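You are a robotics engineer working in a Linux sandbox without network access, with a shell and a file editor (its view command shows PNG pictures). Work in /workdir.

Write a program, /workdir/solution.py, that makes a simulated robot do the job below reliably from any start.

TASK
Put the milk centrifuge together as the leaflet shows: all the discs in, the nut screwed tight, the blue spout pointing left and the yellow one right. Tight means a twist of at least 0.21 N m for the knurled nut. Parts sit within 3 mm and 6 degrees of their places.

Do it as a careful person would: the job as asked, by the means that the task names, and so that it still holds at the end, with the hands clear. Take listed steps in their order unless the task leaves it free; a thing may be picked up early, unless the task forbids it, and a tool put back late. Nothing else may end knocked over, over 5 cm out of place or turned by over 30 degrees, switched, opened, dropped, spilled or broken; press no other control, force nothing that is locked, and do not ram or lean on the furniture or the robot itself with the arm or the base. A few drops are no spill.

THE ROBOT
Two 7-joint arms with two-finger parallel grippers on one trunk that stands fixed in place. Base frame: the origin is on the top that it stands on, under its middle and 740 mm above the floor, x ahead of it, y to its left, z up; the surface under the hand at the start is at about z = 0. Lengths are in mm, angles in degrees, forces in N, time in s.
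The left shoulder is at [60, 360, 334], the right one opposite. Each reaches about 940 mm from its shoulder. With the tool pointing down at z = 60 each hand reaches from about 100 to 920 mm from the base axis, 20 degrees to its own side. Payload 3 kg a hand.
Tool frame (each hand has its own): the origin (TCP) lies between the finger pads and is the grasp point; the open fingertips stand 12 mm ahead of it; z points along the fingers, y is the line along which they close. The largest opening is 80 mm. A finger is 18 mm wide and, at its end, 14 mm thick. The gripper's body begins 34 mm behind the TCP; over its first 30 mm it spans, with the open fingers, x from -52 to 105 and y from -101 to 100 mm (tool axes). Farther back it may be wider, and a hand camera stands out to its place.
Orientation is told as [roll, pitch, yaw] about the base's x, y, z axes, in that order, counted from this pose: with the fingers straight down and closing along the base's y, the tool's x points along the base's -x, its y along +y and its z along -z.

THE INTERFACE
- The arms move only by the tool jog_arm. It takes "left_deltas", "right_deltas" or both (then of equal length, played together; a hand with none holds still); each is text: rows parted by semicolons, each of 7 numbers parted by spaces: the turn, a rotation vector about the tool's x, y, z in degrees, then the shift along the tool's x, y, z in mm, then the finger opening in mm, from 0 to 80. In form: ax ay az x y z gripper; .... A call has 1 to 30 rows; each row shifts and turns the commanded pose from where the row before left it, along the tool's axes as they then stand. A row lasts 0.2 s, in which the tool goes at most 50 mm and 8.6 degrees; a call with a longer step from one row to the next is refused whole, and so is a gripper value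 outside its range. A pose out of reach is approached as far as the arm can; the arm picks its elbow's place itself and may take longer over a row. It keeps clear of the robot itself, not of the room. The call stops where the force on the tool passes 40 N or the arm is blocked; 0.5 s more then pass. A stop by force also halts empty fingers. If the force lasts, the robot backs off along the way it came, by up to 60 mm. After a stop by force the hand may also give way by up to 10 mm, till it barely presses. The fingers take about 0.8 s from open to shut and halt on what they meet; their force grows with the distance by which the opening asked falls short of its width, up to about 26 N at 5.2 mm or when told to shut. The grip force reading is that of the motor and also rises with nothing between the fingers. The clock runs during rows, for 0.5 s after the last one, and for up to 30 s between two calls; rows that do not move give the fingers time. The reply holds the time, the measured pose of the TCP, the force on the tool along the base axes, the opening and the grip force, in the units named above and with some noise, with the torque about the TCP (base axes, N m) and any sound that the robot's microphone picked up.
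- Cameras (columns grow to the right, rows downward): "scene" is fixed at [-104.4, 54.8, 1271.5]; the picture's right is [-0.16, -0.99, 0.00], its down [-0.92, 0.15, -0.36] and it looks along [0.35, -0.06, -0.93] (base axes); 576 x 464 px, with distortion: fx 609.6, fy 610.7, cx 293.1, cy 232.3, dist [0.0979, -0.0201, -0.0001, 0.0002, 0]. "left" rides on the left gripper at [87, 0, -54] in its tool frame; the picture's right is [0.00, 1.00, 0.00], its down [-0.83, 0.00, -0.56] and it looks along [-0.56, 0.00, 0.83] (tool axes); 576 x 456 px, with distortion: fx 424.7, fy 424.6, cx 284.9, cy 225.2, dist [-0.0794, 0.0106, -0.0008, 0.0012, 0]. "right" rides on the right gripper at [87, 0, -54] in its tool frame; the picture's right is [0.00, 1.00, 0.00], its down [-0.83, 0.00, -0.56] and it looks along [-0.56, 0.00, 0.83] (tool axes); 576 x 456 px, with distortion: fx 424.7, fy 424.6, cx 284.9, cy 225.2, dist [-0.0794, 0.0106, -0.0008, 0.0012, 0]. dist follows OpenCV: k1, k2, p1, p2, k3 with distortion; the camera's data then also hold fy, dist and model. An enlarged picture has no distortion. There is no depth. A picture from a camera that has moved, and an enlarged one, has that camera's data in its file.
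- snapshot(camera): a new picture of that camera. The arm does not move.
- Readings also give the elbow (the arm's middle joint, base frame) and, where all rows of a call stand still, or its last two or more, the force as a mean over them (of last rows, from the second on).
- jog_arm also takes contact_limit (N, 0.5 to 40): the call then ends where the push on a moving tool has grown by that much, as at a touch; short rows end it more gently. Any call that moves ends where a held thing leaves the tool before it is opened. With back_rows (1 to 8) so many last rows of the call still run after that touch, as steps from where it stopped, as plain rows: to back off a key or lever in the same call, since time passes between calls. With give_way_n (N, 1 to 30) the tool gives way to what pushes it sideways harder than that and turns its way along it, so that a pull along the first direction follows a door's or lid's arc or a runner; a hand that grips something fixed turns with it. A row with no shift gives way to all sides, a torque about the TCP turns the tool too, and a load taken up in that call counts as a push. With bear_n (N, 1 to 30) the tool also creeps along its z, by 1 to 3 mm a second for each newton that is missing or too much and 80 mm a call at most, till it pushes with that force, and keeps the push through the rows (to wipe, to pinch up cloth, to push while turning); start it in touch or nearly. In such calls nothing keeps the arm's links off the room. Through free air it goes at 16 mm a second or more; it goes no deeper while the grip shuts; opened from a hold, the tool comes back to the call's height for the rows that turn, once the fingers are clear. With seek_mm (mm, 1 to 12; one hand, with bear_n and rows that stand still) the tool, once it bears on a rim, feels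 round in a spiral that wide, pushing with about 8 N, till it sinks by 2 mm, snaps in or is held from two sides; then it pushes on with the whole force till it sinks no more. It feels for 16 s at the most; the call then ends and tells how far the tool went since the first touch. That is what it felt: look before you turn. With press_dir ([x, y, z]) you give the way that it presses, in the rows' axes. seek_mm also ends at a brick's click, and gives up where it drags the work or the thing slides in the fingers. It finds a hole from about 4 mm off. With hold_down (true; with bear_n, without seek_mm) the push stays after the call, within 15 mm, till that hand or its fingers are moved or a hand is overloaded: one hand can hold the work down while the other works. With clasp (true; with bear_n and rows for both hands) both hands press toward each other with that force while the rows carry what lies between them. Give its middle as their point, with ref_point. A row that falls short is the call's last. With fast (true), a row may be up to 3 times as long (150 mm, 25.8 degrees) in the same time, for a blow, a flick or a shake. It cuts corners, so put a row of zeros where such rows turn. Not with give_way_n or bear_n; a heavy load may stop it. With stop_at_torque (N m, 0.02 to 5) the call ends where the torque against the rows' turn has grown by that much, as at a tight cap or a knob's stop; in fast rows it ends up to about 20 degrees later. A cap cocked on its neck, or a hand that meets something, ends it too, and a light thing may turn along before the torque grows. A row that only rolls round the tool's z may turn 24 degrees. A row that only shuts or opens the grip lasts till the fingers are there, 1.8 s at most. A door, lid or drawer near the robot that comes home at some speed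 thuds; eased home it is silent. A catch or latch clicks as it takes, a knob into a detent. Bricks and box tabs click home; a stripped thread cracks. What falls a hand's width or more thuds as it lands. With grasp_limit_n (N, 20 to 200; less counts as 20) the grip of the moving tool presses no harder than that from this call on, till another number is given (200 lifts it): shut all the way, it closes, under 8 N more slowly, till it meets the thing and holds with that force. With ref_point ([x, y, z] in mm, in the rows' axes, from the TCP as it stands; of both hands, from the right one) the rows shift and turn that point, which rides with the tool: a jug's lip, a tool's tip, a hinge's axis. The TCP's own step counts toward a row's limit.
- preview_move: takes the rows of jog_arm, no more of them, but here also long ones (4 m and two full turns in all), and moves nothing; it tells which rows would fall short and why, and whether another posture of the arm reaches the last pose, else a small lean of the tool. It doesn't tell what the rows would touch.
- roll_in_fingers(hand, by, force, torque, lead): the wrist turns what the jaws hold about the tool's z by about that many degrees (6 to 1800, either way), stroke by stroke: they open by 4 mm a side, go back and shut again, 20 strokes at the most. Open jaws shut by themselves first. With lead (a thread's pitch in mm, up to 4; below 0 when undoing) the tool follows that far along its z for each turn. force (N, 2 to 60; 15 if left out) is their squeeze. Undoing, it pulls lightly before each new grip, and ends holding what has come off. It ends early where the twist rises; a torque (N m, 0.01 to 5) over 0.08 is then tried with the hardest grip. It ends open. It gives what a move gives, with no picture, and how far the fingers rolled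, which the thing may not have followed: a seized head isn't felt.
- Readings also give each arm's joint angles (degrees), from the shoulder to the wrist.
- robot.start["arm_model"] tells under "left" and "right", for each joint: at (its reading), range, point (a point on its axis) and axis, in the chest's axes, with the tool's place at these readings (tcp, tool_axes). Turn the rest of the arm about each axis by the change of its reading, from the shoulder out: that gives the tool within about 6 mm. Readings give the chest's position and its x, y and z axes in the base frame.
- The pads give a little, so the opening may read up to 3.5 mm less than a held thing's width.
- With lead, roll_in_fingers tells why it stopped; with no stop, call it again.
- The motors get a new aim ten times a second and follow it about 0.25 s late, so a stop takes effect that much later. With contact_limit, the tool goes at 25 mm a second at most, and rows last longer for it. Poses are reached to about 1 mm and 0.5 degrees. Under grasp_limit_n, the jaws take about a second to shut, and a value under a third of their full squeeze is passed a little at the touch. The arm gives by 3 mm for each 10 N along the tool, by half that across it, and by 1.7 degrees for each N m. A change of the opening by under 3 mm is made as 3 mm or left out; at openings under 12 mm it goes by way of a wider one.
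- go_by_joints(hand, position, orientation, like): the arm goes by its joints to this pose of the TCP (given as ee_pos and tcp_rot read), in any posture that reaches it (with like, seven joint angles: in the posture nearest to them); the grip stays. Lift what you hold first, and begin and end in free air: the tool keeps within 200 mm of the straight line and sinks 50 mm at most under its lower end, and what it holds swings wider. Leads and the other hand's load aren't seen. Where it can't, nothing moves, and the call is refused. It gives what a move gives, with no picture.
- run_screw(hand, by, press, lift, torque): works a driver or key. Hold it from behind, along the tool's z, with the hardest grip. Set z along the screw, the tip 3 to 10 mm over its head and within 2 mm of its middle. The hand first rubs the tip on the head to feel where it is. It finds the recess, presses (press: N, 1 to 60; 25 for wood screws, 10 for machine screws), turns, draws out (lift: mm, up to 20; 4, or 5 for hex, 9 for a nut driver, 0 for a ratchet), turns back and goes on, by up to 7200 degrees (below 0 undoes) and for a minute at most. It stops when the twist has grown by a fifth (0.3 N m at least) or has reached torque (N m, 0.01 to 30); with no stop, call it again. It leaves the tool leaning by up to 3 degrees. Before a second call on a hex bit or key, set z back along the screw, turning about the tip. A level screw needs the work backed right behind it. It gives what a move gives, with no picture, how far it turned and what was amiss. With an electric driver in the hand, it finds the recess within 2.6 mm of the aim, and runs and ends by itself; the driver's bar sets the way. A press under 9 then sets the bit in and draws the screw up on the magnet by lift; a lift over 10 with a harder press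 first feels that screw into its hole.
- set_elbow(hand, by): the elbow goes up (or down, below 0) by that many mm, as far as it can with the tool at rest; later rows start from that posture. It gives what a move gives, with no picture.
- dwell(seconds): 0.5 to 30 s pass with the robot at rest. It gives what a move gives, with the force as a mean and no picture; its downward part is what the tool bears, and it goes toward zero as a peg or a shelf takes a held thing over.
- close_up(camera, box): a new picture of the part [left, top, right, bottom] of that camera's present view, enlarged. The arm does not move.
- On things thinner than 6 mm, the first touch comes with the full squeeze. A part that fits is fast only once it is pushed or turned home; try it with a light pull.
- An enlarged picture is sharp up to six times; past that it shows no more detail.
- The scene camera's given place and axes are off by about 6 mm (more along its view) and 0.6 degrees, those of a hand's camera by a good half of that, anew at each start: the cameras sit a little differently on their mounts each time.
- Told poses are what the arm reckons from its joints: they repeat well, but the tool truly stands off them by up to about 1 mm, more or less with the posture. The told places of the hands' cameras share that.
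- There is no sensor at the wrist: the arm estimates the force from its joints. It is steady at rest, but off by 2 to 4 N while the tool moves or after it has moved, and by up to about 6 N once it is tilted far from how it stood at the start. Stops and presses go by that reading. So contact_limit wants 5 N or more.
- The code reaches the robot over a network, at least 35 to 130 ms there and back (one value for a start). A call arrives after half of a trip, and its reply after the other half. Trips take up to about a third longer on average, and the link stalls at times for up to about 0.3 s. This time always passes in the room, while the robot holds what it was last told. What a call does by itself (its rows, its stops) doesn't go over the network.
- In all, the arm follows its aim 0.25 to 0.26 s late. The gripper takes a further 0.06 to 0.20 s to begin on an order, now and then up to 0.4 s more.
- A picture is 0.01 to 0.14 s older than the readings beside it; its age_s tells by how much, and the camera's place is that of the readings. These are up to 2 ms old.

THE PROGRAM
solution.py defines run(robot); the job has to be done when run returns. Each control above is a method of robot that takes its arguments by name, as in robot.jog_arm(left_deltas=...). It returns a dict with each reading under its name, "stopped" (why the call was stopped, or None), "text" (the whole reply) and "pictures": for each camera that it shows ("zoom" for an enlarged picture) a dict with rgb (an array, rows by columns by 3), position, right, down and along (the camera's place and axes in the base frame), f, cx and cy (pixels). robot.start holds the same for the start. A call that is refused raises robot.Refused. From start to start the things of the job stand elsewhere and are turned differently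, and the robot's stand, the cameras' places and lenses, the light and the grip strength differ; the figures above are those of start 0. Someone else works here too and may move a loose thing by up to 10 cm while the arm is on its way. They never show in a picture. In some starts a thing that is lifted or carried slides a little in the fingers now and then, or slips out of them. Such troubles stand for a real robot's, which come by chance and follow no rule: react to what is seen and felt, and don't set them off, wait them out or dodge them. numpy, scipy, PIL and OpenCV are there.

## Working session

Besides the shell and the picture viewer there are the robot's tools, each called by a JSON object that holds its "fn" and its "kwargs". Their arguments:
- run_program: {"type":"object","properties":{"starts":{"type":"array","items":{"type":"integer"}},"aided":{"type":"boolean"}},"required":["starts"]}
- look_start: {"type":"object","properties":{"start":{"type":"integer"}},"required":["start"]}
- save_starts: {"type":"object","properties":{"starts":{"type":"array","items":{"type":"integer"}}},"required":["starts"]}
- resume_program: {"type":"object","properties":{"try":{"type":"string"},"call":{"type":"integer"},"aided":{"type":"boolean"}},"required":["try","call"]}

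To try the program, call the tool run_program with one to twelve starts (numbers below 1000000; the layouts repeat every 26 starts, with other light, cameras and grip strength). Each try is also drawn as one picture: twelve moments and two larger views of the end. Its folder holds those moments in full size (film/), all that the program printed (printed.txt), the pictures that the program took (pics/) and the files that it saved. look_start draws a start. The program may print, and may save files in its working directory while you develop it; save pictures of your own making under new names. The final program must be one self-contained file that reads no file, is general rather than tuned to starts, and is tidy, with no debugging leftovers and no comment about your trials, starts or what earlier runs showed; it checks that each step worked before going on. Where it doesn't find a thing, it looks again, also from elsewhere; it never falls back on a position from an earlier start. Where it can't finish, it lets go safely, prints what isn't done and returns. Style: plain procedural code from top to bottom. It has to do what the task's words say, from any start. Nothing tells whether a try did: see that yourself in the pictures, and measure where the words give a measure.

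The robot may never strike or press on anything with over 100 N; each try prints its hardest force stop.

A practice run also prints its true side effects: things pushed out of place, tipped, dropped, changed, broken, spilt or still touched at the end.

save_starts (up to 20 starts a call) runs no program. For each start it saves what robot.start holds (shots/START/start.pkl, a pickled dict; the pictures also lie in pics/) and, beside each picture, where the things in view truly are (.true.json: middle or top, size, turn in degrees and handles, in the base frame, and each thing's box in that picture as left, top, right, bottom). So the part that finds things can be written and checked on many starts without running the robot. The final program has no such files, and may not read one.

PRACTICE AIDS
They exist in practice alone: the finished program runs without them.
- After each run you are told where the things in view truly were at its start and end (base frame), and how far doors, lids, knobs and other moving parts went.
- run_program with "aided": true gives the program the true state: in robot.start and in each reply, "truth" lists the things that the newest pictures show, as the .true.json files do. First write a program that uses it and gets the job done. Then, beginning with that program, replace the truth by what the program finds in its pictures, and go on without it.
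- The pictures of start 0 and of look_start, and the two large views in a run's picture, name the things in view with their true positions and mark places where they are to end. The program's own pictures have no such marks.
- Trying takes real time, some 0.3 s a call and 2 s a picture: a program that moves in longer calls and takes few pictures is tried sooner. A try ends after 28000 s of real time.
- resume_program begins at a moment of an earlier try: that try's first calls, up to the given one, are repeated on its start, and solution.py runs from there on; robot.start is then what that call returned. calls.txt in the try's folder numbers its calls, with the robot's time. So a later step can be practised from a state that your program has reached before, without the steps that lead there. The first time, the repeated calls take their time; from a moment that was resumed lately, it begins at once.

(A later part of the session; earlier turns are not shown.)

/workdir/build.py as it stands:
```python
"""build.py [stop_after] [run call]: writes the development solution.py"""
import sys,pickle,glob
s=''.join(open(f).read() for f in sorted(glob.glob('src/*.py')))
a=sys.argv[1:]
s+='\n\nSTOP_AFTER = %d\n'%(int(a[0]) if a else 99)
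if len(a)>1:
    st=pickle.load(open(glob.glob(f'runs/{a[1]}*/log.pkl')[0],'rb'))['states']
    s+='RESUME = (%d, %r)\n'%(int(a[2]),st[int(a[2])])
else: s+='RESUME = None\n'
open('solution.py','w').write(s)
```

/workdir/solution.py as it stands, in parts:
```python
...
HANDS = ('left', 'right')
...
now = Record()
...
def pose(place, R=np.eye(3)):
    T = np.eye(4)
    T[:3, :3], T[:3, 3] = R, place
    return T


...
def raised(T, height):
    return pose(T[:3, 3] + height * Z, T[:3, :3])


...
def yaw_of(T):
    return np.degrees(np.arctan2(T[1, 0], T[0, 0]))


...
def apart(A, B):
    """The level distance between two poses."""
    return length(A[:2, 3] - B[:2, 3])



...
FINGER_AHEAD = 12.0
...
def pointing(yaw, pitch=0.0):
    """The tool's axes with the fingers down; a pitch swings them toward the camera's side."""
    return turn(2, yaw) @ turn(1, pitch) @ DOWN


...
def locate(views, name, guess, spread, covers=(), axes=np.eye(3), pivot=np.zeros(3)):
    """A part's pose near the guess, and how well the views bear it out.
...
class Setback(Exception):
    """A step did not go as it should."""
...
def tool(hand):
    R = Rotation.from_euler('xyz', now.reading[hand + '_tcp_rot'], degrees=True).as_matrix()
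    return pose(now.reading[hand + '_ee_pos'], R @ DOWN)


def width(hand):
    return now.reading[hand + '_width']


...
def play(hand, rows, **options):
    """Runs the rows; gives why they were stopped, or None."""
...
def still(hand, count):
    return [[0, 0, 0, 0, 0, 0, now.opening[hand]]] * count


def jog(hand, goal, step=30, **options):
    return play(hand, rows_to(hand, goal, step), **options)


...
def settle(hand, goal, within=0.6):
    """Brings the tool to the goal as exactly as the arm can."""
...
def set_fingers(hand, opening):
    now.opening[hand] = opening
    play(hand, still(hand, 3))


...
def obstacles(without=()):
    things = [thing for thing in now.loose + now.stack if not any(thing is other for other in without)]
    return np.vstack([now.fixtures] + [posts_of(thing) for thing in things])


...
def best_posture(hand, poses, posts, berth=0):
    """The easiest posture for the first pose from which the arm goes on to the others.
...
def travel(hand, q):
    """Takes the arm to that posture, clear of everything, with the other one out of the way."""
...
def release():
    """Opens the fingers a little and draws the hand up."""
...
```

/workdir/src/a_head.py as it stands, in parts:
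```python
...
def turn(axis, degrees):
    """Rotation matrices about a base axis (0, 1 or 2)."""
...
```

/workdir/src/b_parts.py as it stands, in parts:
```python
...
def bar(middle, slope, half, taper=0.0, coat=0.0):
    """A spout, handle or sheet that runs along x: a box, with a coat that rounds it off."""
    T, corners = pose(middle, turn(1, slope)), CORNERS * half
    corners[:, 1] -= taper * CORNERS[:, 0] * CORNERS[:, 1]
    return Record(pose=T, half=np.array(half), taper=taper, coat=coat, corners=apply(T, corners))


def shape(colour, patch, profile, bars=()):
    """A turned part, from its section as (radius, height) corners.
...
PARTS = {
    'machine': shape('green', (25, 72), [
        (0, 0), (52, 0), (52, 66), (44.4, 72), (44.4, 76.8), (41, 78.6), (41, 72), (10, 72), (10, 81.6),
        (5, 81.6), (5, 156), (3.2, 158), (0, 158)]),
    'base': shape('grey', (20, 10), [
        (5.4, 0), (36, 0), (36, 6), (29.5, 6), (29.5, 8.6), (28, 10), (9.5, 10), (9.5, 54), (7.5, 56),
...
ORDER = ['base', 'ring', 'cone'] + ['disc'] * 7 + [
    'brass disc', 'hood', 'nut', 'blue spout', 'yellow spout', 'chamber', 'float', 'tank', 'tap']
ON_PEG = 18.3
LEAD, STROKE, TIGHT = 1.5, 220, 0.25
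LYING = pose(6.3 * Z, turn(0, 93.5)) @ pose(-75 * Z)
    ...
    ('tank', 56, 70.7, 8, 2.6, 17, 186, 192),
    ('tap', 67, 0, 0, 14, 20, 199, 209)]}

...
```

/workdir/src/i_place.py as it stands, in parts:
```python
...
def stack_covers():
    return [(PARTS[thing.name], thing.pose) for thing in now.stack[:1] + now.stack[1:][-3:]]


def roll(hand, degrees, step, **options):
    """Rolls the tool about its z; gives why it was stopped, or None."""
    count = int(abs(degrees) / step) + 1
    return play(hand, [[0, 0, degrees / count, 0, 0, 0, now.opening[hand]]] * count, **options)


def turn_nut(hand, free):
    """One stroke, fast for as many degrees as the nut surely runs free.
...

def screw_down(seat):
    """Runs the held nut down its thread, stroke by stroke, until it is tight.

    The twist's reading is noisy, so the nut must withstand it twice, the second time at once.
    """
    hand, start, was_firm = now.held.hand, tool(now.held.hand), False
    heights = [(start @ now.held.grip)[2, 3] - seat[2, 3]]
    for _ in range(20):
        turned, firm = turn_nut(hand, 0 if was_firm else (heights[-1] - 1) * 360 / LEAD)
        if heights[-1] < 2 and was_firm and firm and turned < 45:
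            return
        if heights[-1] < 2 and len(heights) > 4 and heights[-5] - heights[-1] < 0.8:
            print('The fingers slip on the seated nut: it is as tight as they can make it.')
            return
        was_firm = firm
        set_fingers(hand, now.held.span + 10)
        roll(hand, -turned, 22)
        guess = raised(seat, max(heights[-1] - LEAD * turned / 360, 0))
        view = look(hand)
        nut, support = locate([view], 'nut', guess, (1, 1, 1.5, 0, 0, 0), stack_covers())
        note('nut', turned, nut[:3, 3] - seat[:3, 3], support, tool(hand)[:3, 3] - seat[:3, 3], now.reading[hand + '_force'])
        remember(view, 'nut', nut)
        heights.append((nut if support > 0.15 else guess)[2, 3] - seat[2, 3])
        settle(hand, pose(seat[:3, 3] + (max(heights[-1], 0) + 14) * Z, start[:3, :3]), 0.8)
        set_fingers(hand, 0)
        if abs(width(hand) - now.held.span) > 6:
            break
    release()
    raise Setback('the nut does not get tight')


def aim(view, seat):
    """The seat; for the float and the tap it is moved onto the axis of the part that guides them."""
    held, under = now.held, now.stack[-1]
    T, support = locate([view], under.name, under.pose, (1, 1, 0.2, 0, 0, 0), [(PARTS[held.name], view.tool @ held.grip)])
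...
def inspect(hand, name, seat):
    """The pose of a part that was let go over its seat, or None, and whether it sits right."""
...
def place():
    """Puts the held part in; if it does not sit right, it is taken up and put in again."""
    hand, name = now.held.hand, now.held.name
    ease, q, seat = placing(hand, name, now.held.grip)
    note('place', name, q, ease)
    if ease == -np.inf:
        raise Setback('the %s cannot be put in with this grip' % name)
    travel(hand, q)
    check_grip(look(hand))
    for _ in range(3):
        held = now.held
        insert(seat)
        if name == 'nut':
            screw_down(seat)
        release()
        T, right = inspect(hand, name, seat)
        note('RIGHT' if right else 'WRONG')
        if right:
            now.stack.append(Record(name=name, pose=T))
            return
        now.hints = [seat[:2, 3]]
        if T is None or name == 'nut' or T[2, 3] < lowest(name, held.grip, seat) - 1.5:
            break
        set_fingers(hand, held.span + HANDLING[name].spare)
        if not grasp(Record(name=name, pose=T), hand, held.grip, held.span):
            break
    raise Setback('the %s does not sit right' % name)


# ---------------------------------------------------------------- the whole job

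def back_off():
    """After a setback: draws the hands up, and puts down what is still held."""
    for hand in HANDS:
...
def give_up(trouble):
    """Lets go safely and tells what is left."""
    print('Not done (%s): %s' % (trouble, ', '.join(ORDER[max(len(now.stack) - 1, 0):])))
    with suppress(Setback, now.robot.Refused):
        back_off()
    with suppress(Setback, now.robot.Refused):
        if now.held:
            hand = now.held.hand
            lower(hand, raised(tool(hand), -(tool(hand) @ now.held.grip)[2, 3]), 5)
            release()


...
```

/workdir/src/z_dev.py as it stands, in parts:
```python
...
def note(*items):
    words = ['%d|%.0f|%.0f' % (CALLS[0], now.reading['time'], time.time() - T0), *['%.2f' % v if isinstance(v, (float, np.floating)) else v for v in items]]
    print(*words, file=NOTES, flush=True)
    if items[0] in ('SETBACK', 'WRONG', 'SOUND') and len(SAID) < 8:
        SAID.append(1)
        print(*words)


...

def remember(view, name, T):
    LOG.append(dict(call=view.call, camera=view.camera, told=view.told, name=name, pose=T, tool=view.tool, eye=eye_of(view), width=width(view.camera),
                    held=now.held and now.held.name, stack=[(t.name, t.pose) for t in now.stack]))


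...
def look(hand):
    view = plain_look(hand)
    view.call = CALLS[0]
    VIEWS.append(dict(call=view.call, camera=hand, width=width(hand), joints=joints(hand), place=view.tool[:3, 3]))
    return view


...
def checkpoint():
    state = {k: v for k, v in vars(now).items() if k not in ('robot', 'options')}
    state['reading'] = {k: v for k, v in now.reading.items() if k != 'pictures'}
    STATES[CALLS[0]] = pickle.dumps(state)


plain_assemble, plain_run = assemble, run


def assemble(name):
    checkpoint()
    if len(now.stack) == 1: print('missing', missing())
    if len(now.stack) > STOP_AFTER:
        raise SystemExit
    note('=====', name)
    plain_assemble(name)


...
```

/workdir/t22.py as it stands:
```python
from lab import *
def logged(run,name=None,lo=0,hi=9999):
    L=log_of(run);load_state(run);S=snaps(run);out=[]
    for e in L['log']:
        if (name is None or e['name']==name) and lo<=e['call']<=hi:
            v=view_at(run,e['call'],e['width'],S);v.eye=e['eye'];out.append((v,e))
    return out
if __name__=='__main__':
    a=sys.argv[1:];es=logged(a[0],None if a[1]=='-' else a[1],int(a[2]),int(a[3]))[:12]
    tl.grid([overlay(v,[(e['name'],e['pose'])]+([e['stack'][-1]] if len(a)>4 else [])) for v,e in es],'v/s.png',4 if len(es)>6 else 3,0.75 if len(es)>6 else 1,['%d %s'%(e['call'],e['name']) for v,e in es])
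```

```bash
cd /workdir && for s in 0 4; do echo "--- $s"; grep -E "=====|SETBACK|WRONG|SOUND|STOPPED|lowered|firm|then|calibrated|aside|refused|end gaps|make room|nut [0-9]" runs/020_start$s/notes.txt | awk '/===== tap/{exit} 1' | cut -c1-118 | grep -v "===== disc"; done
```

```text
--- 0
13|19|17 calibrated left 4 [ 0.4 -0.3  0.5 -0.1 -0.1 -0.1  0.1 -0.2] 0.41 [ 309.9 -100.3]
30|43|40 calibrated right 4 [-1.3  3.1 -1.6 -0.2 -0.  -0.1  1.3  0.5] 0.43 [ 309.9 -100. ]
38|54|92 ===== base
66|119|152 lowered [-0.6 -0.1 -0.8] home 0.00 [-1.2, 0.1, -2.5]
70|123|155 ===== ring
95|152|189 lowered [ 0.4 -0.1  3.1] home 1.50 [-0.9, 0.7, 5.0]
99|156|200 ===== cone
128|190|245 lowered [ 0.2 -0.2 -0.3] home 0.00 [-0.9, 1.6, -0.1]
160|229|297 lowered [ 0.2 -0.6 20. ] home 20.01 [1.2, -0.8, 0.9]
193|265|343 lowered [ 0.3  0.3 17.6] home 17.90 [1.0, -2.4, 1.7]
226|302|388 lowered [ 0.  -0.1 13.7] home 13.73 [0.7, -0.9, 2.5]
260|339|433 lowered [ 0.5  0.3 11.3] home 10.71 [-0.5, 0.3, 0.3]
290|376|474 lowered [ 0.1 -0.1  6.9] home 7.06 [0.8, 0.7, 0.3]
321|411|512 lowered [-0.5  0.3  1.5] home 1.07 [0.1, 1.3, 1.1]
352|452|580 lowered [ 0.5  0.6 -0.9] home 0.00 [0.3, -1.3, 2.8]
356|457|593 ===== brass disc
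387|494|652 lowered [ 0.4 -0.5 -0.9] home 0.00 [-0.8, 0.5, 4.3]
391|498|669 ===== hood
422|534|731 lowered [ 0.1  0.  -0.6] home 0.00 [-0.6, 1.4, 2.7]
426|539|744 ===== nut
430|546|751    review nut 0.45 0.56
454|570|779 lowered [0.3 0.1 9.2] home 10.00 [1.2, -0.7, 2.3]
459|578|789 nut 219.90 [ 0.9 -0.4  7.7] 0.37 [-0.4  0.3 22.1] [-0.2, -0.7, -1.1]
466|588|800 nut 220.60 [ 1.  -0.4  6.9] 0.39 [ 0.7  0.3 20.9] [0.0, -0.2, 0.0]
473|599|812 nut 220.00 [ 1.1 -0.5  6.1] 0.39 [ 0.1 -0.2 20. ] [-0.1, -0.8, 0.8]
480|610|827 nut 220.70 [ 1.1 -0.6  4.9] 0.36 [-0.4  0.1 18.8] [1.1, -0.7, -1.3]
487|620|840 nut 219.80 [ 0.9 -0.4  4. ] 0.36 [-0.1 -0.  18.4] [0.5, -0.6, 0.6]
494|631|852 nut 220.30 [ 1.1 -0.8  3.2] 0.38 [ 0.5 -0.4 16.7] [1.1, -0.8, 0.1]
501|642|866 nut 220.00 [ 1.  -0.7  2.3] 0.39 [-0.3 -0.1 16.1] [0.7, -0.7, -0.6]
508|652|881 nut 220.20 [ 0.9 -0.3  1.2] 0.35 [-0.1  0.2 15.2] [1.3, -0.1, -0.2]
516|666|902 nut 205.00 [ 1.  -0.5  0.7] 0.37 [-0.  -0.  14.4] [0.6, -0.6, 0.9]
519|672|913 STOPPED jog_arm stopped in row 9 (right hand): the torque grew by the amount asked; the commanded pose is 
519|672|913    firm at 65.30 [0.2, 0.01, 0.13]
520|673|915    then 80.50 [0.23, 0.25, 0.06] 29.20
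523|676|918 nut 80.50 [ 1.1 -0.6  0.2] 0.35 [-0.2 -0.1 14.2] [-0.1, -0.6, 0.1]
526|682|948 STOPPED jog_arm stopped in row 18 (right hand): the torque grew by the amount asked; the commanded pose is
526|682|948    firm at 125.60 [0.26, 0.05, 0.2]
527|684|969    then 140.50 [0.16, 0.05, 0.21] 29.20
530|687|981 nut 140.50 [ 1.1 -0.6 -0.4] 0.38 [-0.2  0.7 13.5] [0.3, 0.3, -0.3]
533|690|1017 STOPPED jog_arm stopped in row 3 (right hand): the torque grew by the amount asked; the commanded pose is
533|690|1017    firm at 10.00 [0.09, 0.03, 0.22]
534|692|1042    then 24.80 [0.13, 0.12, 0.17] 28.90
538|696|1055 ===== blue spout
556|725|1085 aside blue spout [580. 260.   0.] -150.00 86.62
597|776|1148 lowered [-0.  -0.8  0.1] home 0.00 [-1.3, 0.4, 0.5]
601|780|1152 ===== yellow spout
622|813|1186 refused right [  -4.2  -42.6  -42.8  135.4 -134.    -9.9  -23.4] [ 19.3 -29.2 -18.1 144.2 -65.4  16.5 -71
634|827|1212 lowered [0.1 0.6 0.1] home 0.00 [-0.2, 0.2, 1.2]
638|832|1216 ===== chamber
662|860|1256 lowered [ 0.4 -0.2  0.5] home 0.00 [0.2, -1.4, 2.4]
666|864|1261 ===== float
692|891|1296 lowered [0.4 0.2 0.5] home 0.00 [0.5, 0.3, 1.5]
696|895|1301 ===== tank
723|927|1348 lowered [ 0.5 -0.2  0.1] home 0.00 [1.2, -0.2, 3.3]
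--- 4
13|18|17 calibrated left 4 [-2.3 -3.7 -1.1 -0.1 -0.  -0.1 -1.3  0.5] 0.41 [310.3 -49.8]
30|43|39 calibrated right 4 [ 1.   0.  -0.5 -0.  -0.1  0.  -0.2  0.1] 0.39 [310.3 -49.9]
38|55|88 ===== base
64|118|148 lowered [-0.  -0.3 -1.1] home 0.00 [0.5, 0.7, -3.0]
68|123|151 ===== ring
94|153|188 lowered [-0.4 -0.1  1.5] home 1.50 [2.0, 1.4, 0.6]
98|157|197 ===== cone
128|190|240 lowered [ 1.2  0.1 -0.8] home 0.00 [-0.2, -0.1, -0.6]
164|233|293 lowered [-0.1 -0.1 22. ] home 21.64 [0.2, -2.0, 1.4]
195|266|339 lowered [-0.7  0.5 17.5] home 17.85 [0.9, -1.1, 1.0]
226|301|382 lowered [-0.4 -0.1 11.6] home 11.53 [0.4, -2.5, -0.2]
251|331|415 refused left [  13.3   11.1  -47.   142.9 -144.8  -24.8  -25.9] [ -5.7   3.9   6.9 136.9 -74.3   5.2 -59. 
263|346|435 lowered [ 0.2 -0.2 10.3] home 10.57 [0.5, 0.2, 0.0]
297|387|484 lowered [0.1 0.6 6.6] home 6.41 [0.6, -1.8, 0.5]
326|420|520 lowered [-0.3  0.3  4.9] home 4.03 [1.6, -2.2, 0.0]
355|452|566 lowered [0.7 0.  1.4] home 0.00 [0.4, -3.8, 1.4]
359|457|573 ===== brass disc
387|485|640 lowered [ 0.3 -0.1 -0.9] home 0.00 [-0.7, -2.1, 2.0]
391|490|658 ===== hood
418|524|707 lowered [-0.3 -0.6 -0.5] home 0.00 [-0.1, 0.8, -1.6]
422|529|713 ===== nut
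426|536|719    review nut 0.43 0.38
444|556|742 refused right [  17.1   13.3  -51.9  141.  -160.4  -32.2   -6. ] [ 34.2   0.1 -26.1 148.  -80.3   3.  -75.
445|558|745 refused right [  22.1    6.7  -34.9  143.8 -122.9  -14.2  -37.8] [ 34.2   0.1 -26.1 148.  -80.3   3.  -75.
454|567|762 lowered [-0.3  0.2  8.9] home 10.00 [-0.1, -2.8, 1.1]
459|576|775 nut 219.90 [0.1 0.1 7.9] 0.34 [ 0.7  0.4 22.6] [0.9, -3.2, -0.1]
466|586|785 nut 220.00 [-0.4 -0.1  7. ] 0.33 [-0.7  0.2 20.6] [0.1, -2.6, 0.6]
473|597|796 nut 219.80 [-0.   0.2  5.9] 0.32 [ 0.6  0.2 20. ] [-0.5, -2.7, 0.6]
480|608|808 nut 220.40 [-0.1  0.1  5.1] 0.33 [-0.4 -0.1 19.6] [1.4, -1.7, 0.0]
487|618|819 nut 220.00 [0.3 0.2 4.1] 0.34 [ 0.4 -0.  17.5] [1.5, -2.1, 0.3]
494|628|830 nut 220.00 [-0.2  0.   3.1] 0.32 [-0.2 -0.  16.7] [-0.8, -2.4, 0.6]
501|638|842 nut 220.20 [-0.   0.1  2.2] 0.31 [ 0.2  0.2 17.2] [-0.4, -2.9, 0.1]
508|648|855 nut 220.50 [0.1 0.1 1.5] 0.31 [-0.1 -0.3 14.6] [0.4, -2.9, 0.7]
516|660|874 nut 205.00 [0.2 0.1 0.4] 0.34 [ 0.1  0.1 14. ] [-1.1, -1.9, 1.2]
519|666|882 STOPPED jog_arm stopped in row 7 (right hand): the torque grew by the amount asked; the commanded pose is 
519|666|882    firm at 45.60 [0.38, -0.19, 0.27]
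520|667|884    then 60.90 [0.17, -0.26, 0.24] 29.00
523|670|887 nut 60.90 [-0.1 -0.   0.2] 0.32 [-0.1 -0.4 15. ] [0.4, -2.5, -0.5]
526|677|909 STOPPED jog_arm stopped in row 18 (right hand): the torque grew by the amount asked; the commanded pose is
526|677|909    firm at 134.50 [0.01, -0.39, 0.39]
527|679|927    then 149.40 [0.29, -0.22, 0.19] 28.50
530|682|940 nut 149.40 [ 0.1  0.2 -0.2] 0.36 [-0.7 -0.  13.4] [-0.6, -2.5, 1.3]
533|686|969 STOPPED jog_arm stopped in row 3 (right hand): the torque grew by the amount asked; the commanded pose is 
533|686|969    firm at 5.80 [0.36, -0.45, 0.29]
534|688|999    then 20.50 [0.05, -0.14, 0.33] 29.00
538|692|1012 ===== blue spout
557|720|1043 aside blue spout [560.  310.1   0. ] 180.00 88.63
594|767|1107 lowered [ 0.6 -0.5  0.1] home 0.00 [1.8, 1.1, 2.5]
598|771|1112 ===== yellow spout
622|804|1154 lowered [ 0.5  0.2 -0.3] home 0.00 [2.0, 1.0, -2.6]
626|808|1158 ===== chamber
653|840|1201 lowered [0.4 1.  0.6] home 0.00 [0.4, -2.7, 1.2]
657|844|1206 ===== float
686|876|1249 lowered [-0.   0.3  0.9] home 0.00 [1.0, -1.5, 0.9]
690|880|1254 ===== tank
718|912|1303 lowered [-0.1 -0.5  0.6] home 0.00 [0.7, -2.3, -0.2]
```

```bash
cd /workdir && grep -v SOUND runs/018*/notes.txt | sed -n '72,140p' | sed -e 's/stopped in row \([0-9]*\) (right hand): the torque grew by the amount asked; the commanded pose is now the measured one/STOP\1/' | grep -v STOPPED | cut -c1-95
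```

```text
522|658|829 shut tq -0.040 0.140 -0.050 F [2.0, -1.8, 1.8] w 28.80 [309.7   0.3 163.2] [  33.1 
523|659|833   slow None 20.00 tq -0.100 0.070 -0.050 F [1.8, -0.1, 0.3] w 28.80 [309.7   0.2 16
524|661|837   slow None 39.80 tq -0.200 0.190 0.020 F [2.4, 1.1, -0.7] w 28.80 [309.6   0.1 163
525|662|841   slow None 60.10 tq -0.050 0.060 -0.120 F [0.9, 0.3, 1.3] w 28.60 [309.6   0.  163
526|664|844   slow None 80.00 tq -0.150 0.070 -0.130 F [2.2, 0.9, 1.8] w 28.60 [309.5   0.  162
527|665|848   slow None 100.10 tq 0.040 0.000 -0.040 F [0.8, -2.7, 2.8] w 28.60 [309.5   0.1 16
528|667|852   slow None 120.10 tq 0.060 0.010 -0.070 F [0.7, -0.6, 0.1] w 28.60 [309.4   0.1 16
529|669|856   slow None 140.10 tq -0.290 -0.010 -0.040 F [1.6, 2.6, 1.6] w 28.30 [309.3   0.1 1
530|670|861   slow None 159.80 tq -0.070 0.120 -0.090 F [1.6, 1.2, 1.2] w 28.30 [309.3   0.2 16
531|672|866   slow None 180.00 tq -0.390 -0.030 -0.020 F [1.3, 1.6, 1.7] w 28.30 [309.5   0.3 1
532|673|870   slow None 199.90 tq -0.040 0.140 -0.130 F [2.2, 0.9, 1.1] w 28.30 [309.5   0.3 16
533|675|875   slow None 219.80 tq -0.070 0.000 -0.030 F [-0.1, 1.5, 0.5] w 28.30 [309.5   0.4 1
534|676|877 open tq -0.030 -0.110 -0.050 F [-0.2, 0.3, 0.5] w 42.30 [309.5   0.4 162.4] [ 28.8 
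536|679|880 nut at 310.65 0.49 149.13 0.34 total 1839.30
538|681|883 shut tq -0.090 0.130 -0.080 F [1.2, -1.0, 2.0] w 28.80 [309.7   0.6 163.3] [  32.2 
539|683|886   slow None 20.20 tq 0.000 -0.060 -0.190 F [0.4, -0.6, 0.9] w 28.80 [309.7   0.5 16
540|684|890   slow None 40.20 tq -0.150 0.070 -0.110 F [1.3, 1.8, 0.5] w 28.80 [309.7   0.4 163
541|686|893   slow None 60.40 tq 0.050 -0.040 -0.150 F [1.0, -4.3, 1.8] w 28.80 [309.6   0.3 16
542|688|897   slow None 80.50 tq 0.020 0.050 -0.070 F [0.9, -3.6, 1.8] w 28.80 [309.7  -0.  163
543|690|900   slow None 100.50 tq -0.030 0.030 -0.120 F [1.0, -3.1, 2.1] w 28.80 [309.6   0.1 1
544|692|903   slow None 120.50 tq -0.110 -0.010 -0.100 F [0.7, -2.7, 2.0] w 28.80 [309.6   0.2 
545|693|906   slow None 140.30 tq 0.040 0.050 -0.020 F [0.3, -0.7, 1.3] w 28.80 [309.5   0.2 16
546|695|909   slow None 160.10 tq -0.040 0.180 -0.130 F [2.4, 0.3, 1.5] w 28.80 [309.5   0.3 16
547|696|912   slow None 180.30 tq 0.040 0.110 -0.080 F [1.8, 0.2, 2.0] w 28.80 [309.5   0.3 162
548|698|914   slow None 200.40 tq 0.000 0.090 -0.130 F [0.5, 0.4, 1.3] w 28.60 [309.5   0.3 162
549|700|918   slow None 220.30 tq 0.110 0.100 -0.030 F [2.4, 0.0, 3.0] w 28.60 [309.5   0.4 162
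550|702|920 open tq 0.150 0.140 0.030 F [2.3, -0.7, 2.7] w 41.80 [309.7   0.5 163.5] [ 28.   -1
552|704|922 nut at 310.63 0.30 148.71 0.35 total 2059.60
554|707|925 shut tq -0.050 0.160 -0.020 F [2.3, -1.3, 0.9] w 29.00 [309.9   0.5 162.4] [  31.6 
555|708|929   slow None 20.10 tq 0.010 0.210 0.090 F [6.1, -1.7, 1.4] w 29.00 [309.9   0.3 162.
556|710|932   slow None 39.70 tq 0.080 0.110 0.000 F [2.0, -0.6, 2.4] w 29.00 [309.8   0.1 162.
557|711|936   slow None 59.90 tq 0.090 0.100 -0.030 F [1.4, -3.6, 2.0] w 29.00 [309.6  -0.1 161
558|713|939   slow None 80.00 tq 0.020 0.100 -0.090 F [0.3, -2.4, 1.2] w 29.00 [309.5  -0.2 161
559|715|946   slow None 100.00 tq -0.140 0.020 -0.090 F [-0.5, -3.0, 0.3] w 29.00 [309.3  -0.2 
560|717|991   slow None 119.50 tq -0.100 -0.050 0.010 F [0.5, -3.3, 2.2] w 29.00 [309.2  -0.1 1
561|719|1043   slow None 139.50 tq -0.240 -0.260 0.090 F [0.8, 1.2, 2.0] w 28.30 [309.5   0.6 1
562|720|1076   slow STOP4 147.70 tq 0.170 0.110 0.070 F [0.8, -0.6, 1.6] w 28.30 [309.7   0.7 1
563|722|1093 open tq 0.050 0.000 -0.060 F [0.6, -0.4, 1.4] w 42.10 [309.6   0.7 162.2] [ 28.8  
565|724|1095 nut at 310.71 0.40 147.73 0.35 total 2207.30
567|726|1115 shut tq 0.250 -0.060 -0.050 F [2.2, -2.7, 2.8] w 28.40 [311.    0.6 162.2] [  31. 
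568|727|1135   slow STOP2 0.00 tq 0.120 -0.060 -0.120 F [-0.7, -0.8, 0.3] w 28.40 [310.7   0.6 
569|729|1153 open tq -0.010 -0.120 -0.260 F [-0.1, -0.2, -0.2] w 42.50 [310.7   0.6 162.2] [  3
570|729|1154 nut at 310.65 0.36 147.97 0.37 total 2207.30
572|731|1175 shut tq -0.230 -0.010 -0.130 F [1.4, 0.0, 0.0] w 28.40 [310.1   0.5 161.6] [  31.1
573|732|1199   slow STOP2 0.20 tq 0.050 0.030 -0.110 F [0.8, -0.6, 1.0] w 28.40 [310.1   0.5 16
574|733|1211 open tq 0.030 -0.030 -0.100 F [0.5, -0.7, 0.9] w 42.50 [310.1   0.5 161.6] [  31. 
576|734|1212 nut at 310.66 0.41 147.96 0.36 total 2207.50
578|736|1237 shut tq 0.050 0.060 0.020 F [1.9, -0.1, 0.8] w 28.30 [310.2   0.5 161.7] [  31.1  
579|737|1252   slow STOP2 0.00 tq -0.250 0.120 -0.160 F [1.9, 0.0, 1.2] w 28.30 [310.2   0.5 16
580|739|1262 open tq -0.110 0.150 -0.170 F [2.0, 0.1, 0.9] w 42.30 [310.2   0.5 161.7] [  31.  
581|739|1263 nut at 310.75 0.52 148.03 0.35 total 2207.50
583|741|1284 shut tq -0.300 0.100 -0.110 F [2.1, 0.3, 1.1] w 28.30 [310.2   0.5 161.7] [  31.  
584|742|1298   slow STOP2 0.70 tq -0.280 0.050 -0.110 F [1.8, 0.6, -0.3] w 28.40 [310.2   0.5 1
585|743|1308 open tq -0.110 0.080 -0.120 F [1.5, 0.3, -0.5] w 42.50 [310.2   0.5 161.7] [  31. 
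587|744|1309 nut at 310.50 0.63 147.85 0.35 total 2208.20
589|746|1328 shut tq 0.180 0.070 0.070 F [1.5, -1.9, 0.1] w 28.30 [310.4   0.6 161.7] [  31.   
590|747|1343   slow STOP2 0.90 tq -0.010 0.080 0.090 F [0.5, -0.5, 1.4] w 28.40 [310.3   0.5 16
591|749|1353 open tq 0.000 0.120 -0.050 F [1.4, -0.2, 1.3] w 42.50 [310.3   0.5 161.7] [  31.  
593|750|1354 nut at 310.62 0.35 147.79 0.34 total 2209.10
595|752|1376 shut tq -0.280 0.050 0.000 F [1.6, -0.2, 0.3] w 28.30 [310.3   0.5 161.6] [  31.  
596|753|1393   slow STOP2 1.50 tq -0.070 0.080 -0.010 F [1.1, 0.8, -0.1] w 28.40 [310.3   0.5 1
597|754|1403 open tq -0.180 0.060 -0.070 F [1.0, 0.8, 0.0] w 42.50 [310.3   0.5 161.6] [  31.  
```

```bash
cd /workdir && python3 - <<'E'
p='src/b_parts.py';s=open(p).read()
s=s.replace("LEAD, STROKE, TIGHT = 1.5, 220, 0.25","LEAD, STROKE, TIGHT = 1.5, 220, 0.3\nTAP_HOME, TAP_LENGTH = 199, 82")
s=s.replace("('tap', 67, 0, 0, 14, 20, 199, 209)","('tap', 67, 0, 0, 14, 20, 203, 209)")
open(p,'w').write(s)
p='src/i_place.py';s=open(p).read()
a=s.index('def screw_down');b=s.index('def aim')
s=s[:a]+'''def screw_down(seat):
    """Runs the held nut down its thread, stroke by stroke, until it is tight.

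    The twist's reading is noisy, so two fresh grips in a row must meet the twist at once.
    """
    hand, start, withstood = now.held.hand, tool(now.held.hand), 0
    reckoned = seen = (start @ now.held.grip)[2, 3] - seat[2, 3]
    for _ in range(22):
        turned, firm = turn_nut(hand, (reckoned - 1) * 360 / LEAD)
        reckoned -= LEAD * turned / 360
        withstood = withstood + 1 if firm and turned < 45 and seen < 2 else 0
        if withstood == 2:
            return
        if reckoned < -1.7:
            print('The fingers slip on the seated nut: it is as tight as the hardest grip makes it.')
            return
        set_fingers(hand, now.held.span + 10)
        roll(hand, -turned, 22)
        guess = raised(seat, max(reckoned, 0))
        view = look(hand)
        nut, support = locate([view], 'nut', guess, (1, 1, 1.5, 0, 0, 0), stack_covers())
        note('nut', turned, nut[:3, 3] - seat[:3, 3], support, reckoned, truth_of('nut'))
        remember(view, 'nut', nut)
        seen = (nut if support > 0.15 else guess)[2, 3] - seat[2, 3]
        reckoned = seen if seen > 1.3 else reckoned
        settle(hand, pose(seat[:3, 3] + (max(seen, 0) + 14) * Z, start[:3, :3]), 0.8)
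        set_fingers(hand, 0)
        if abs(width(hand) - now.held.span) > 6:
            break
    release()
    raise Setback('the nut does not get tight')


'''+s[b:]
s=s.replace("if T is None or name == 'nut' or T[2, 3]","if T is None or name in ('nut', 'tap') or T[2, 3]")
s=s.replace('''

# ---------------------------------------------------------------- the whole job
''','''

def press_tap():
    """Pushes the tap home with the shut fingertips, until it is felt to sink no more."""
    tap, options = now.stack[-1], []
    for yaw in range(0, 360, 90):
        T = pose([*tap.pose[:2, 3], TAP_HOME + TAP_LENGTH + FINGER_AHEAD], pointing(yaw_of(tap.pose) + yaw))
        options += [(*best_posture(hand, [raised(T, 50), T], obstacles([tap])), hand, T) for hand in HANDS]
    _, q, hand, T = max(options, key=lambda option: option[0] + 30 * (apart(tool(option[2]), tap.pose) < 150))
    travel(hand, q)
    set_fingers(hand, 0)
    heights = []
    for _ in range(4):
        settle(hand, raised(T, 12))
        jog(hand, raised(T, -6), 1, contact_limit=6)
        heights.append(tool(hand)[2, 3] - T[2, 3])
        note('touch', heights[-1], now.reading[hand + '_force'], truth_of('tap'))
        if len(heights) > 1 and heights[-2] - heights[-1] < 0.5:
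            break
        stopped = play(hand, still(hand, 8), bear_n=30)
        note('pressed', stopped, tool(hand)[:3, 3] - T[:3, 3], now.reading[hand + '_force'], width(hand))
    jog(hand, raised(T, 50))
    set_fingers(hand, 40)
    tap.pose[2, 3] = TAP_HOME
    if abs(heights[-1]) > 3 or not inspect(hand, 'tap', tap.pose)[1]:
        raise Setback('the tap does not go home')


# ---------------------------------------------------------------- the whole job
''')
s=s.replace('''            assemble(name)
    except (Setback, robot.Refused) as trouble:''','''            assemble(name)
        press_tap()
    except (Setback, robot.Refused) as trouble:''')
s=s.replace("""', '.join(ORDER[max(len(now.stack) - 1, 0):])))""","""', '.join(ORDER[max(len(now.stack) - 1, 0):] + ['pressing the tap home'])))""")
open(p,'w').write(s)
p='src/z_dev.py';s=open(p).read()
s=s.replace('''def remember(''','''def truth_of(word):
    return [(t.get('centre'), t.get('yaw'), t.get('tilt')) for t in now.reading.get('truth') or [] if word in t['name']]


def remember(''')
s=s.replace('''                assemble(name)
            for hand in HANDS:''','''                assemble(name)
            press_tap()
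            for hand in HANDS:''')
s=s.replace("plain_assemble, plain_run = assemble, run\n","""plain_assemble, plain_run, plain_press = assemble, run, press_tap


def press_tap():
    checkpoint()
    note('===== press')
    plain_press()
""")
s=s.replace("    note('=====', name)\n","    note('=====', name, truth_of('nut') if name == 'blue spout' else '')\n")
open(p,'w').write(s)
E
python3 build.py && python3 -c "import ast;ast.parse(open('solution.py').read())"
```

```text
(no output)
```

{"fn": "run_program", "kwargs": {"starts": [1], "aided": true}}

```text
start 1: the program ran to its end; ended at 994 s after 803 calls; force stops 0; side effects: none; picture: runs/021_start1/film.png
truly, at the start (base frame, mm): bowl base middle [601.0, 213.0, 28.0], turned 103.0 degrees; rubber ring middle [530.0, 384.0, 4.0], turned -89.0 degrees; feed cone middle [399.0, 393.0, 24.0], turned -60.0 degrees; cone disc middle [290.0, 416.0, 7.0], turned 139.0 degrees; cone disc middle [313.0, 188.0, 25.0], turned -89.0 degrees; cone disc middle [315.0, 106.0, 25.0], turned -89.0 degrees; cone disc middle [316.0, 24.0, 25.0], turned -89.0 degrees; cone disc middle [393.0, 272.0, 25.0], turned -89.0 degrees; cone disc middle [395.0, 190.0, 25.0], turned -89.0 degrees; cone disc middle [397.0, 108.0, 25.0], turned -89.0 degrees; brass top disc middle [398.0, 26.0, 29.0], turned -89.0 degrees; bowl hood middle [506.0, 248.0, 26.0], turned -90.0 degrees; skim milk spout middle [343.0, -226.0, 26.0], turned -15.0 degrees; cream spout middle [129.0, -498.0, 19.0], turned 179.0 degrees; float chamber middle [514.0, 67.0, 21.0], turned -173.0 degrees; red float middle [295.0, -380.0, 8.0], turned -88.0 degrees
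truly, at the end (base frame, mm): skim milk spout middle [311.0, -71.0, 98.0], turned -90.0 degrees; cream spout middle [310.0, -128.0, 137.0], turned -91.0 degrees; float chamber middle [309.0, -100.0, 171.0], turned 159.0 degrees; red float middle [310.0, -100.0, 177.0], turned -58.0 degrees; milk bowl middle [309.0, -100.0, 222.0], turned 124.0 degrees; tap plug middle [309.0, -99.0, 237.0], turned -90.0 degrees
missing []
```

```bash
cd /workdir && grep -E "===== (nut|blue|tap|press)|SETBACK|WRONG|SOUND|firm|then|aside|refused|end gaps|make room| nut [0-9]" runs/021_start1/notes.txt | cut -c1-138; awk '/===== tap/{f=1} f' runs/021_start1/notes.txt | cut -c1-150
```

```text
346|434|609 refused left [-102.    16.9   99.1  156.7  146.3  -30.8   -2.7] [-43.3  11.6  72.6 143.8  70.    7.    1.6]
347|436|611 refused left [-72.9  14.   86.3 150.6 106.8 -11.8   1.1] [-43.3  11.6  72.6 143.8  70.    7.    1.6]
427|524|815 ===== nut 
431|530|822    review nut 0.39 1.33
448|550|845 refused right [ -27.3    7.8  -34.1  142.9 -151.    -7.4  -21.2] [  9.3  -6.2 -16.9 152.4 -75.3  15.3 -70.1]
465|571|878 nut 219.70 [ 1.3 -0.1  8.2] 0.33 8.33 []
472|581|893 nut 219.90 [ 1.2 -0.   7.3] 0.31 7.30 []
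479|591|905 nut 220.30 [ 1.2 -0.2  6.4] 0.33 6.36 []
486|601|916 nut 220.40 [ 1.3 -0.1  5.4] 0.33 5.47 []
493|611|928 nut 220.20 [ 1.1 -0.   4.5] 0.35 4.52 []
500|621|940 nut 220.00 [ 1.1 -0.2  3.6] 0.35 3.63 []
507|631|950 nut 220.40 [ 1.2 -0.2  2.9] 0.34 2.73 []
514|641|962 nut 220.30 [ 1.4 -0.2  2. ] 0.34 1.95 []
521|652|977 nut 220.20 [ 1.3 -0.2  1. ] 0.34 1.07 []
527|665|1041 nut 204.40 [ 1.5 -0.2  0.1] 0.35 0.22 []
530|670|1087    firm at 28.80 [0.22, -0.07, 0.03]
531|672|1113    then 43.80 [0.06, 0.24, -0.03] 29.10
534|674|1122 nut 43.80 [ 1.3 -0.1  0.2] 0.35 0.03 []
537|678|1172    firm at 32.40 [0.08, 0.01, -0.06]
538|680|1198    then 47.10 [0.15, -0.04, 0.0] 29.00
541|683|1208 nut 47.10 [ 1.  -0.2  0.1] 0.36 -0.16 []
544|686|1242    firm at 1.40 [0.04, -0.16, -0.07]
545|688|1268    then 16.50 [0.19, -0.1, 0.05] 29.00
548|690|1277 nut 16.50 [ 1.2 -0.3  0.1] 0.34 -0.23 []
551|693|1309    firm at 3.40 [0.11, 0.04, -0.03]
552|694|1327    then 18.00 [0.07, 0.19, -0.03] 29.00
556|699|1337 ===== blue spout []
575|724|1364 aside blue spout [600.  300.1   0. ] -120.00 88.36
640|814|1482 refused right [  27.7   42.2  -89.8  150.4 -140.5  -24.1   11.2] [  60.6  -10.   -77.6  130.2 -130.   -22.9  -64.7]
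641|815|1484 refused right [  44.3   16.4  -84.2  140.4 -134.4  -23.9  -27.7] [  60.6  -10.   -77.6  130.2 -130.   -22.9  -64.7]
643|818|1488 refused right [  58.7   -8.9  -76.5  130.7 -127.1  -23.9  -67.3] [ 28.5 -13.6 -12.1 139.1 -66.1  13.9 -65.7]
748|936|1654 ===== tap 
779|966|1700 ===== press
748|936|1654 ===== tap 
750|938|1658    review tap 0.45 1.11
750|938|1658 plan tap right [-11.6  24.4  -7.8 115.1   4.9  40.8 -64. ] pitch 0 span 44 99.64 99
754|942|1661 measured tap [ 632.9 -558.7   -0.9] [ 0.7 -0.1 -0.9] tilt 0.00 0.35
754|942|1661    level [ 632.6 -559.    -0. ] 0.35
756|943|1662 measured tap [ 633.9 -558.    -2.2] [ 1.4  1.  -2.2] tilt 0.00 0.46
756|943|1662    level [ 632.4 -559.3   -0.2] 0.33
759|946|1665    lower  0.18
759|946|1665 down [-0.1  0.2  0.2] [-0.4, -3.5, 1.4]
760|948|1666 shut 43.40 26.10 [-0.5, -3.4, 1.4]
761|948|1667 gripped [-0.5 -0.2 79.3] [ 0.3  0.2 -0.1] 0.36 free [-1.3  0.1  1.7] [-0.2  0.5 -0.2] 0.42
764|950|1672 in hand tap same 0.52 slid 0.53 [-0.2 -0.1  0.3] [0.4 0.2 0.4] 43.40
764|950|1672 place tap [ -0.9 -45.9  38.7 145.   27.8  76.   21. ] 52.63
767|954|1679 in hand tap same 0.56 slid 0.58 [-0.2  0.   0.2] [-0.2  0.1 -0.3] 43.40
769|956|1681 in hand tap same 0.49 slid 0.51 [-0.4  0.   0.3] [-0.1  0.1  0.1] 43.40
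769|956|1681 under [ -1.7   0.3 185.9] 0.38
775|962|1695    lower stopped in row 4 (right hand): the force on the tool changed 2.70
775|962|1695 lowered [ 0.  -0.5  0.2] home 0.00 [1.3, -1.7, 3.1]
779|966|1700 seated tap [ 1.   0.1 -4.2] tilt 0.46 yaw 0.24 0.58
779|966|1700    level [-1.   0.3 -0. ] 0.44
779|966|1700 RIGHT
779|966|1700 ===== press
784|972|1707 touch 5.40 [-1.3, -1.5, 2.4] []
785|974|1717 pressed None [ 0.2  0.2 -2.8] [-3.2, -4.1, 29.6] 0.00
788|980|1725 touch -2.70 [0.7, -2.1, 1.6] []
789|982|1735 pressed None [ 0.6  0.6 -2.8] [-4.9, -4.7, 29.1] 0.00
793|989|1744 touch -2.50 [1.5, -1.5, 2.7] []
796|991|1749 seated tap [ 2.6  0.6 -7.1] tilt 0.01 yaw -0.43 0.72
796|991|1749    level [-1.7  0.6 -0.1] 0.43
```

View /workdir/runs/021_start1/film.png

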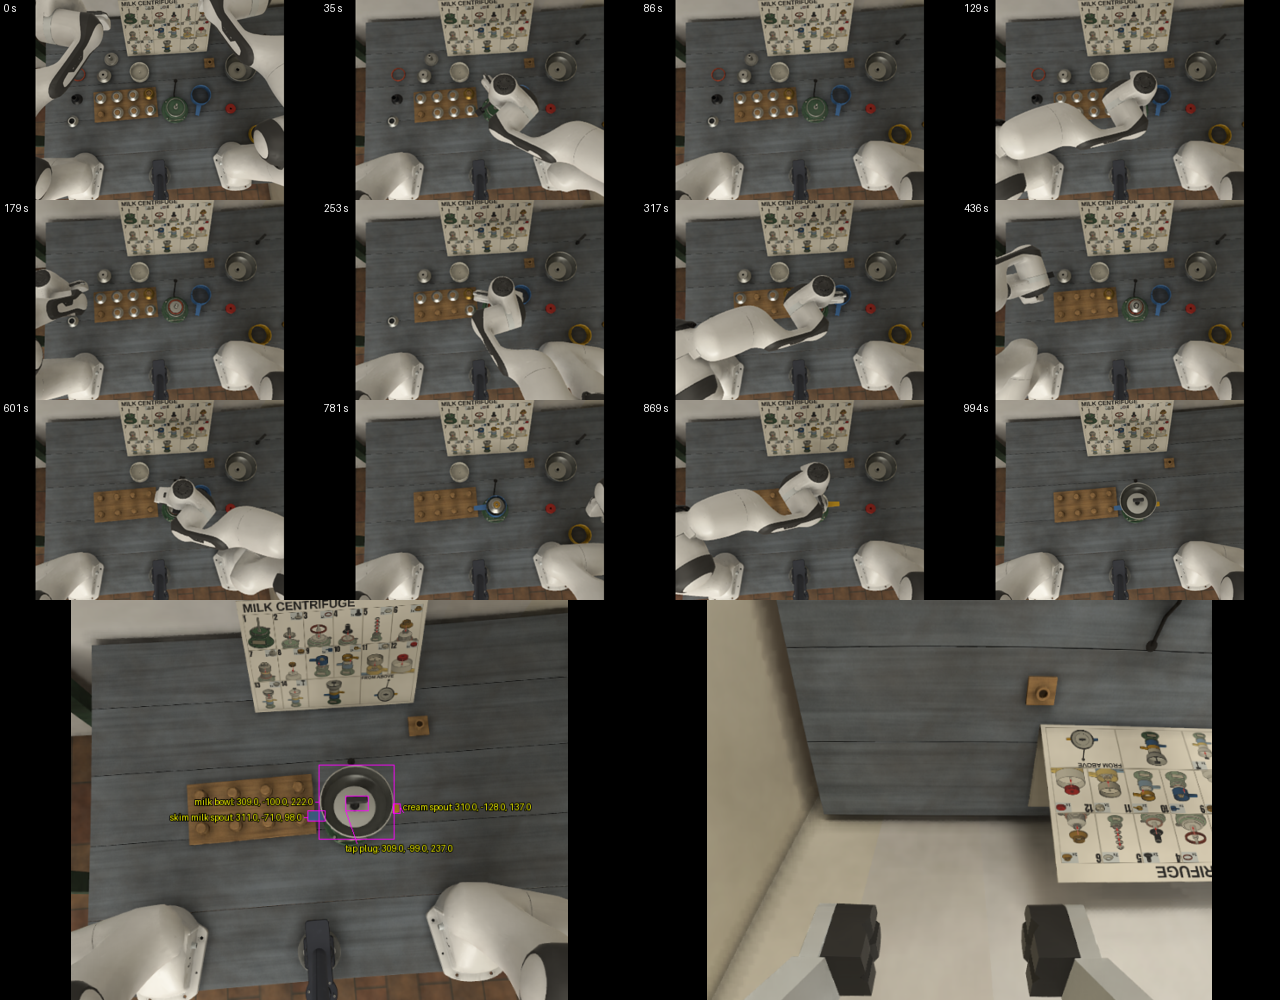

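```bash
cd /workdir && cat > t33.py <<'E'
from t22 import *
C=[]
for run,zs in (('021_start1',{754:0,756:0,761:0,779:204.2,796:196}),('019_start2',{752:0,754:0,759:0,776:199,778:199}),('020_start0',{734:0,736:0,741:0}),('020_start4',{728:0,730:0,737:0,865:201})):
    for v,e in logged(run,'tap',0,9999):
        if e['call'] in zs:
            T=pose([*e['pose'][:2,3],zs[e['call']]],turn(2,yaw_of(e['pose'])))
            if zs[e['call']]: T[:2,3]=e['stack'][-1][1][:2,3] if run!='019_start2' else (311,-0.5)
            C.append([v,T,[(PARTS['tank'],pose([*T[:2,3],186]))] if zs[e['call']] else [],run[:3]+' %d'%e['call']])
def model(rp=6.6,z0=12.5,z1=16.4,rc=10,rr=3.9,coat=3,hx=22,hy=7,lo=68,hi=82):
    PARTS['tap']=shape('dark',[(0,0,8)],[(0,0),(rp,0),(rp,z0),(rc,z0),(rc,z1),(rr,z1),(rr,lo+1),(0,lo+1)],[bar((0,0,(lo+hi)/2),0,(hx-coat,hy-coat,(hi-lo)/2-coat),coat=coat)])
def score(show=False):
    out=[]
    for c in C:
        v,T,cov,n=c
        T2,s=locate([v],'tap',T,(1,1,0,0,0,1),cov);out.append(s)
        if show:
            T3,s3=locate([v],'tap',T2,(2,2,3,0,0,1),cov);print(n,round(s,2),(T2-T)[:2,3],'free',round(s3,2),(T3-T2)[:3,3]);c[1]=T2
    return round(float(np.mean(out)),3)
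P=dict(rp=6.6,z0=10.5,z1=14.4,rc=10,rr=3.7,coat=3,hx=22.3,hy=7,lo=68,hi=82)
model(**P);print(score(True))
for Q in (dict(P,z0=12,z1=16,hx=22,hy=6.5,rr=3.8),dict(P,hi=80),dict(P,hi=80,lo=66),dict(P,hx=21.5,hy=6.6)):
    model(**Q);print(Q,score(),flush=True)
model(**P);best=score()
for rnd in range(3):
  for k,st in dict(hi=1,hy=.3,hx=.4,lo=1,z0=.7,z1=.6,rr=.15,rc=.2,rp=.4,coat=.8).items():
    for d in (-st,st):
        Q=dict(P);Q[k]=round(P[k]+d,2);model(**Q);s=score()
        if s>best+0.003: best,P=s,Q;break
  print(P,best,flush=True)
model(**P);print(score(True))
E
time python3 t33.py
```

```text
021 754 0.35 [-0. -0.] free 0.39 [ 1.7  1.5 -4.1]
021 756 0.33 [-0.2 -0.2] free 0.47 [ 1.9  1.6 -2.3]
021 761 0.34 [-0.7 -0.6] free 0.43 [ 2.1  1.5 -2.1]
021 779 0.42 [-1.8  0.3] free 0.54 [ 2.8 -0.  -5. ]
021 796 0.45 [0.  0.6] free 0.66 [ 3.1 -0.  -5.2]
019 752 0.36 [0.2 0.1] free 0.35 [ 0.8  0.2 -2. ]
019 754 0.32 [0.9 0.4] free 0.42 [ 2.6  1.2 -5.2]
019 759 0.42 [0.6 0.2] free 0.42 [-0.5 -0.2  0.8]
019 776 0.33 [ 0.3 -0.5] free 0.53 [-0.1  3.6 -3.9]
019 778 0.47 [ 0.2 -0.5] free 0.57 [ 0.   1.6 -4.2]
020 734 0.4 [-0. -0.] free 0.48 [ 1.7  2.6 -7.9]
020 736 0.44 [-0.  -0.1] free 0.47 [ 0.4  0.9 -1.8]
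020 741 0.5 [ 0.  -0.1] free 0.5 [-0.1 -0.2  0.4]
020 728 0.44 [-0. -0.] free 0.53 [ 1.5  1.5 -3.8]
020 730 0.41 [-0.3 -0.3] free 0.5 [ 1.7  1.8 -2.4]
020 737 0.41 [-0.7 -0.8] free 0.5 [ 1.5  1.6 -1.9]
020 865 0.37 [ 0.3 -0.5] free 0.52 [ 0.2  1.9 -4.5]
0.398
{'rp': 6.6, 'z0': 12, 'z1': 16, 'rc': 10, 'rr': 3.8, 'coat': 3, 'hx': 22, 'hy': 6.5, 'lo': 68, 'hi': 82} 0.454
{'rp': 6.6, 'z0': 10.5, 'z1': 14.4, 'rc': 10, 'rr': 3.7, 'coat': 3, 'hx': 22.3, 'hy': 7, 'lo': 68, 'hi': 80} 0.428
{'rp': 6.6, 'z0': 10.5, 'z1': 14.4, 'rc': 10, 'rr': 3.7, 'coat': 3, 'hx': 22.3, 'hy': 7, 'lo': 66, 'hi': 80} 0.427
{'rp': 6.6, 'z0': 10.5, 'z1': 14.4, 'rc': 10, 'rr': 3.7, 'coat': 3, 'hx': 21.5, 'hy': 6.6, 'lo': 68, 'hi': 82} 0.466
{'rp': 6.6, 'z0': 10.5, 'z1': 14.4, 'rc': 10, 'rr': 3.7, 'coat': 3, 'hx': 21.9, 'hy': 6.7, 'lo': 67, 'hi': 81} 0.515
{'rp': 6.6, 'z0': 10.5, 'z1': 14.4, 'rc': 10, 'rr': 3.7, 'coat': 3, 'hx': 21.9, 'hy': 6.7, 'lo': 67, 'hi': 81} 0.515
{'rp': 6.6, 'z0': 10.5, 'z1': 14.4, 'rc': 10, 'rr': 3.7, 'coat': 3, 'hx': 21.9, 'hy': 6.7, 'lo': 67, 'hi': 81} 0.515
021 754 0.45 [0.1 0.1] free 0.47 [ 0.4  0.4 -0.9]
021 756 0.54 [0.6 0.5] free 0.56 [ 0.2  0.2 -0.3]
021 761 0.49 [0.7 0.6] free 0.51 [ 0.3  0.2 -0.2]
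021 779 0.52 [ 0.1 -0. ] free 0.59 [ 1.2  0.  -1.7]
021 796 0.62 [0.2 0. ] free 0.67 [ 0.9 -0.  -1.3]
019 752 0.38 [ 0.2 -0.2] free 0.48 [ 1.5  0.9 -3.9]
019 754 0.42 [ 0. -0.] free 0.48 [ 0.6  0.3 -1. ]
019 759 0.41 [-0.  0.] free 0.42 [-0.5 -0.2  0.8]
019 776 0.54 [-0.1  0.1] free 0.54 [-0.  -0.5  1.3]
019 778 0.51 [ 0.1 -0.1] free 0.55 [-0.1 -0.9  2.7]
020 734 0.48 [ 0.3 -0.2] free 0.54 [ 0.4  0.6 -1.6]
020 736 0.57 [-0.  0.] free 0.57 [ 0.  0. -0.]
020 741 0.51 [-0. -0.] free 0.51 [ 0.   0.1 -0.1]
020 728 0.6 [0.2 0.1] free 0.61 [ 0.2  0.2 -0.4]
020 730 0.6 [0.5 0.5] free 0.61 [ 0.2  0.2 -0.2]
020 737 0.59 [0.6 0.7] free 0.59 [ 0.1  0.1 -0.1]
020 865 0.54 [0.1 0. ] free 0.55 [-0.  -0.2  0.3]
0.515
real	0m31.495s
user	0m31.529s
sys	0m0.215s
```

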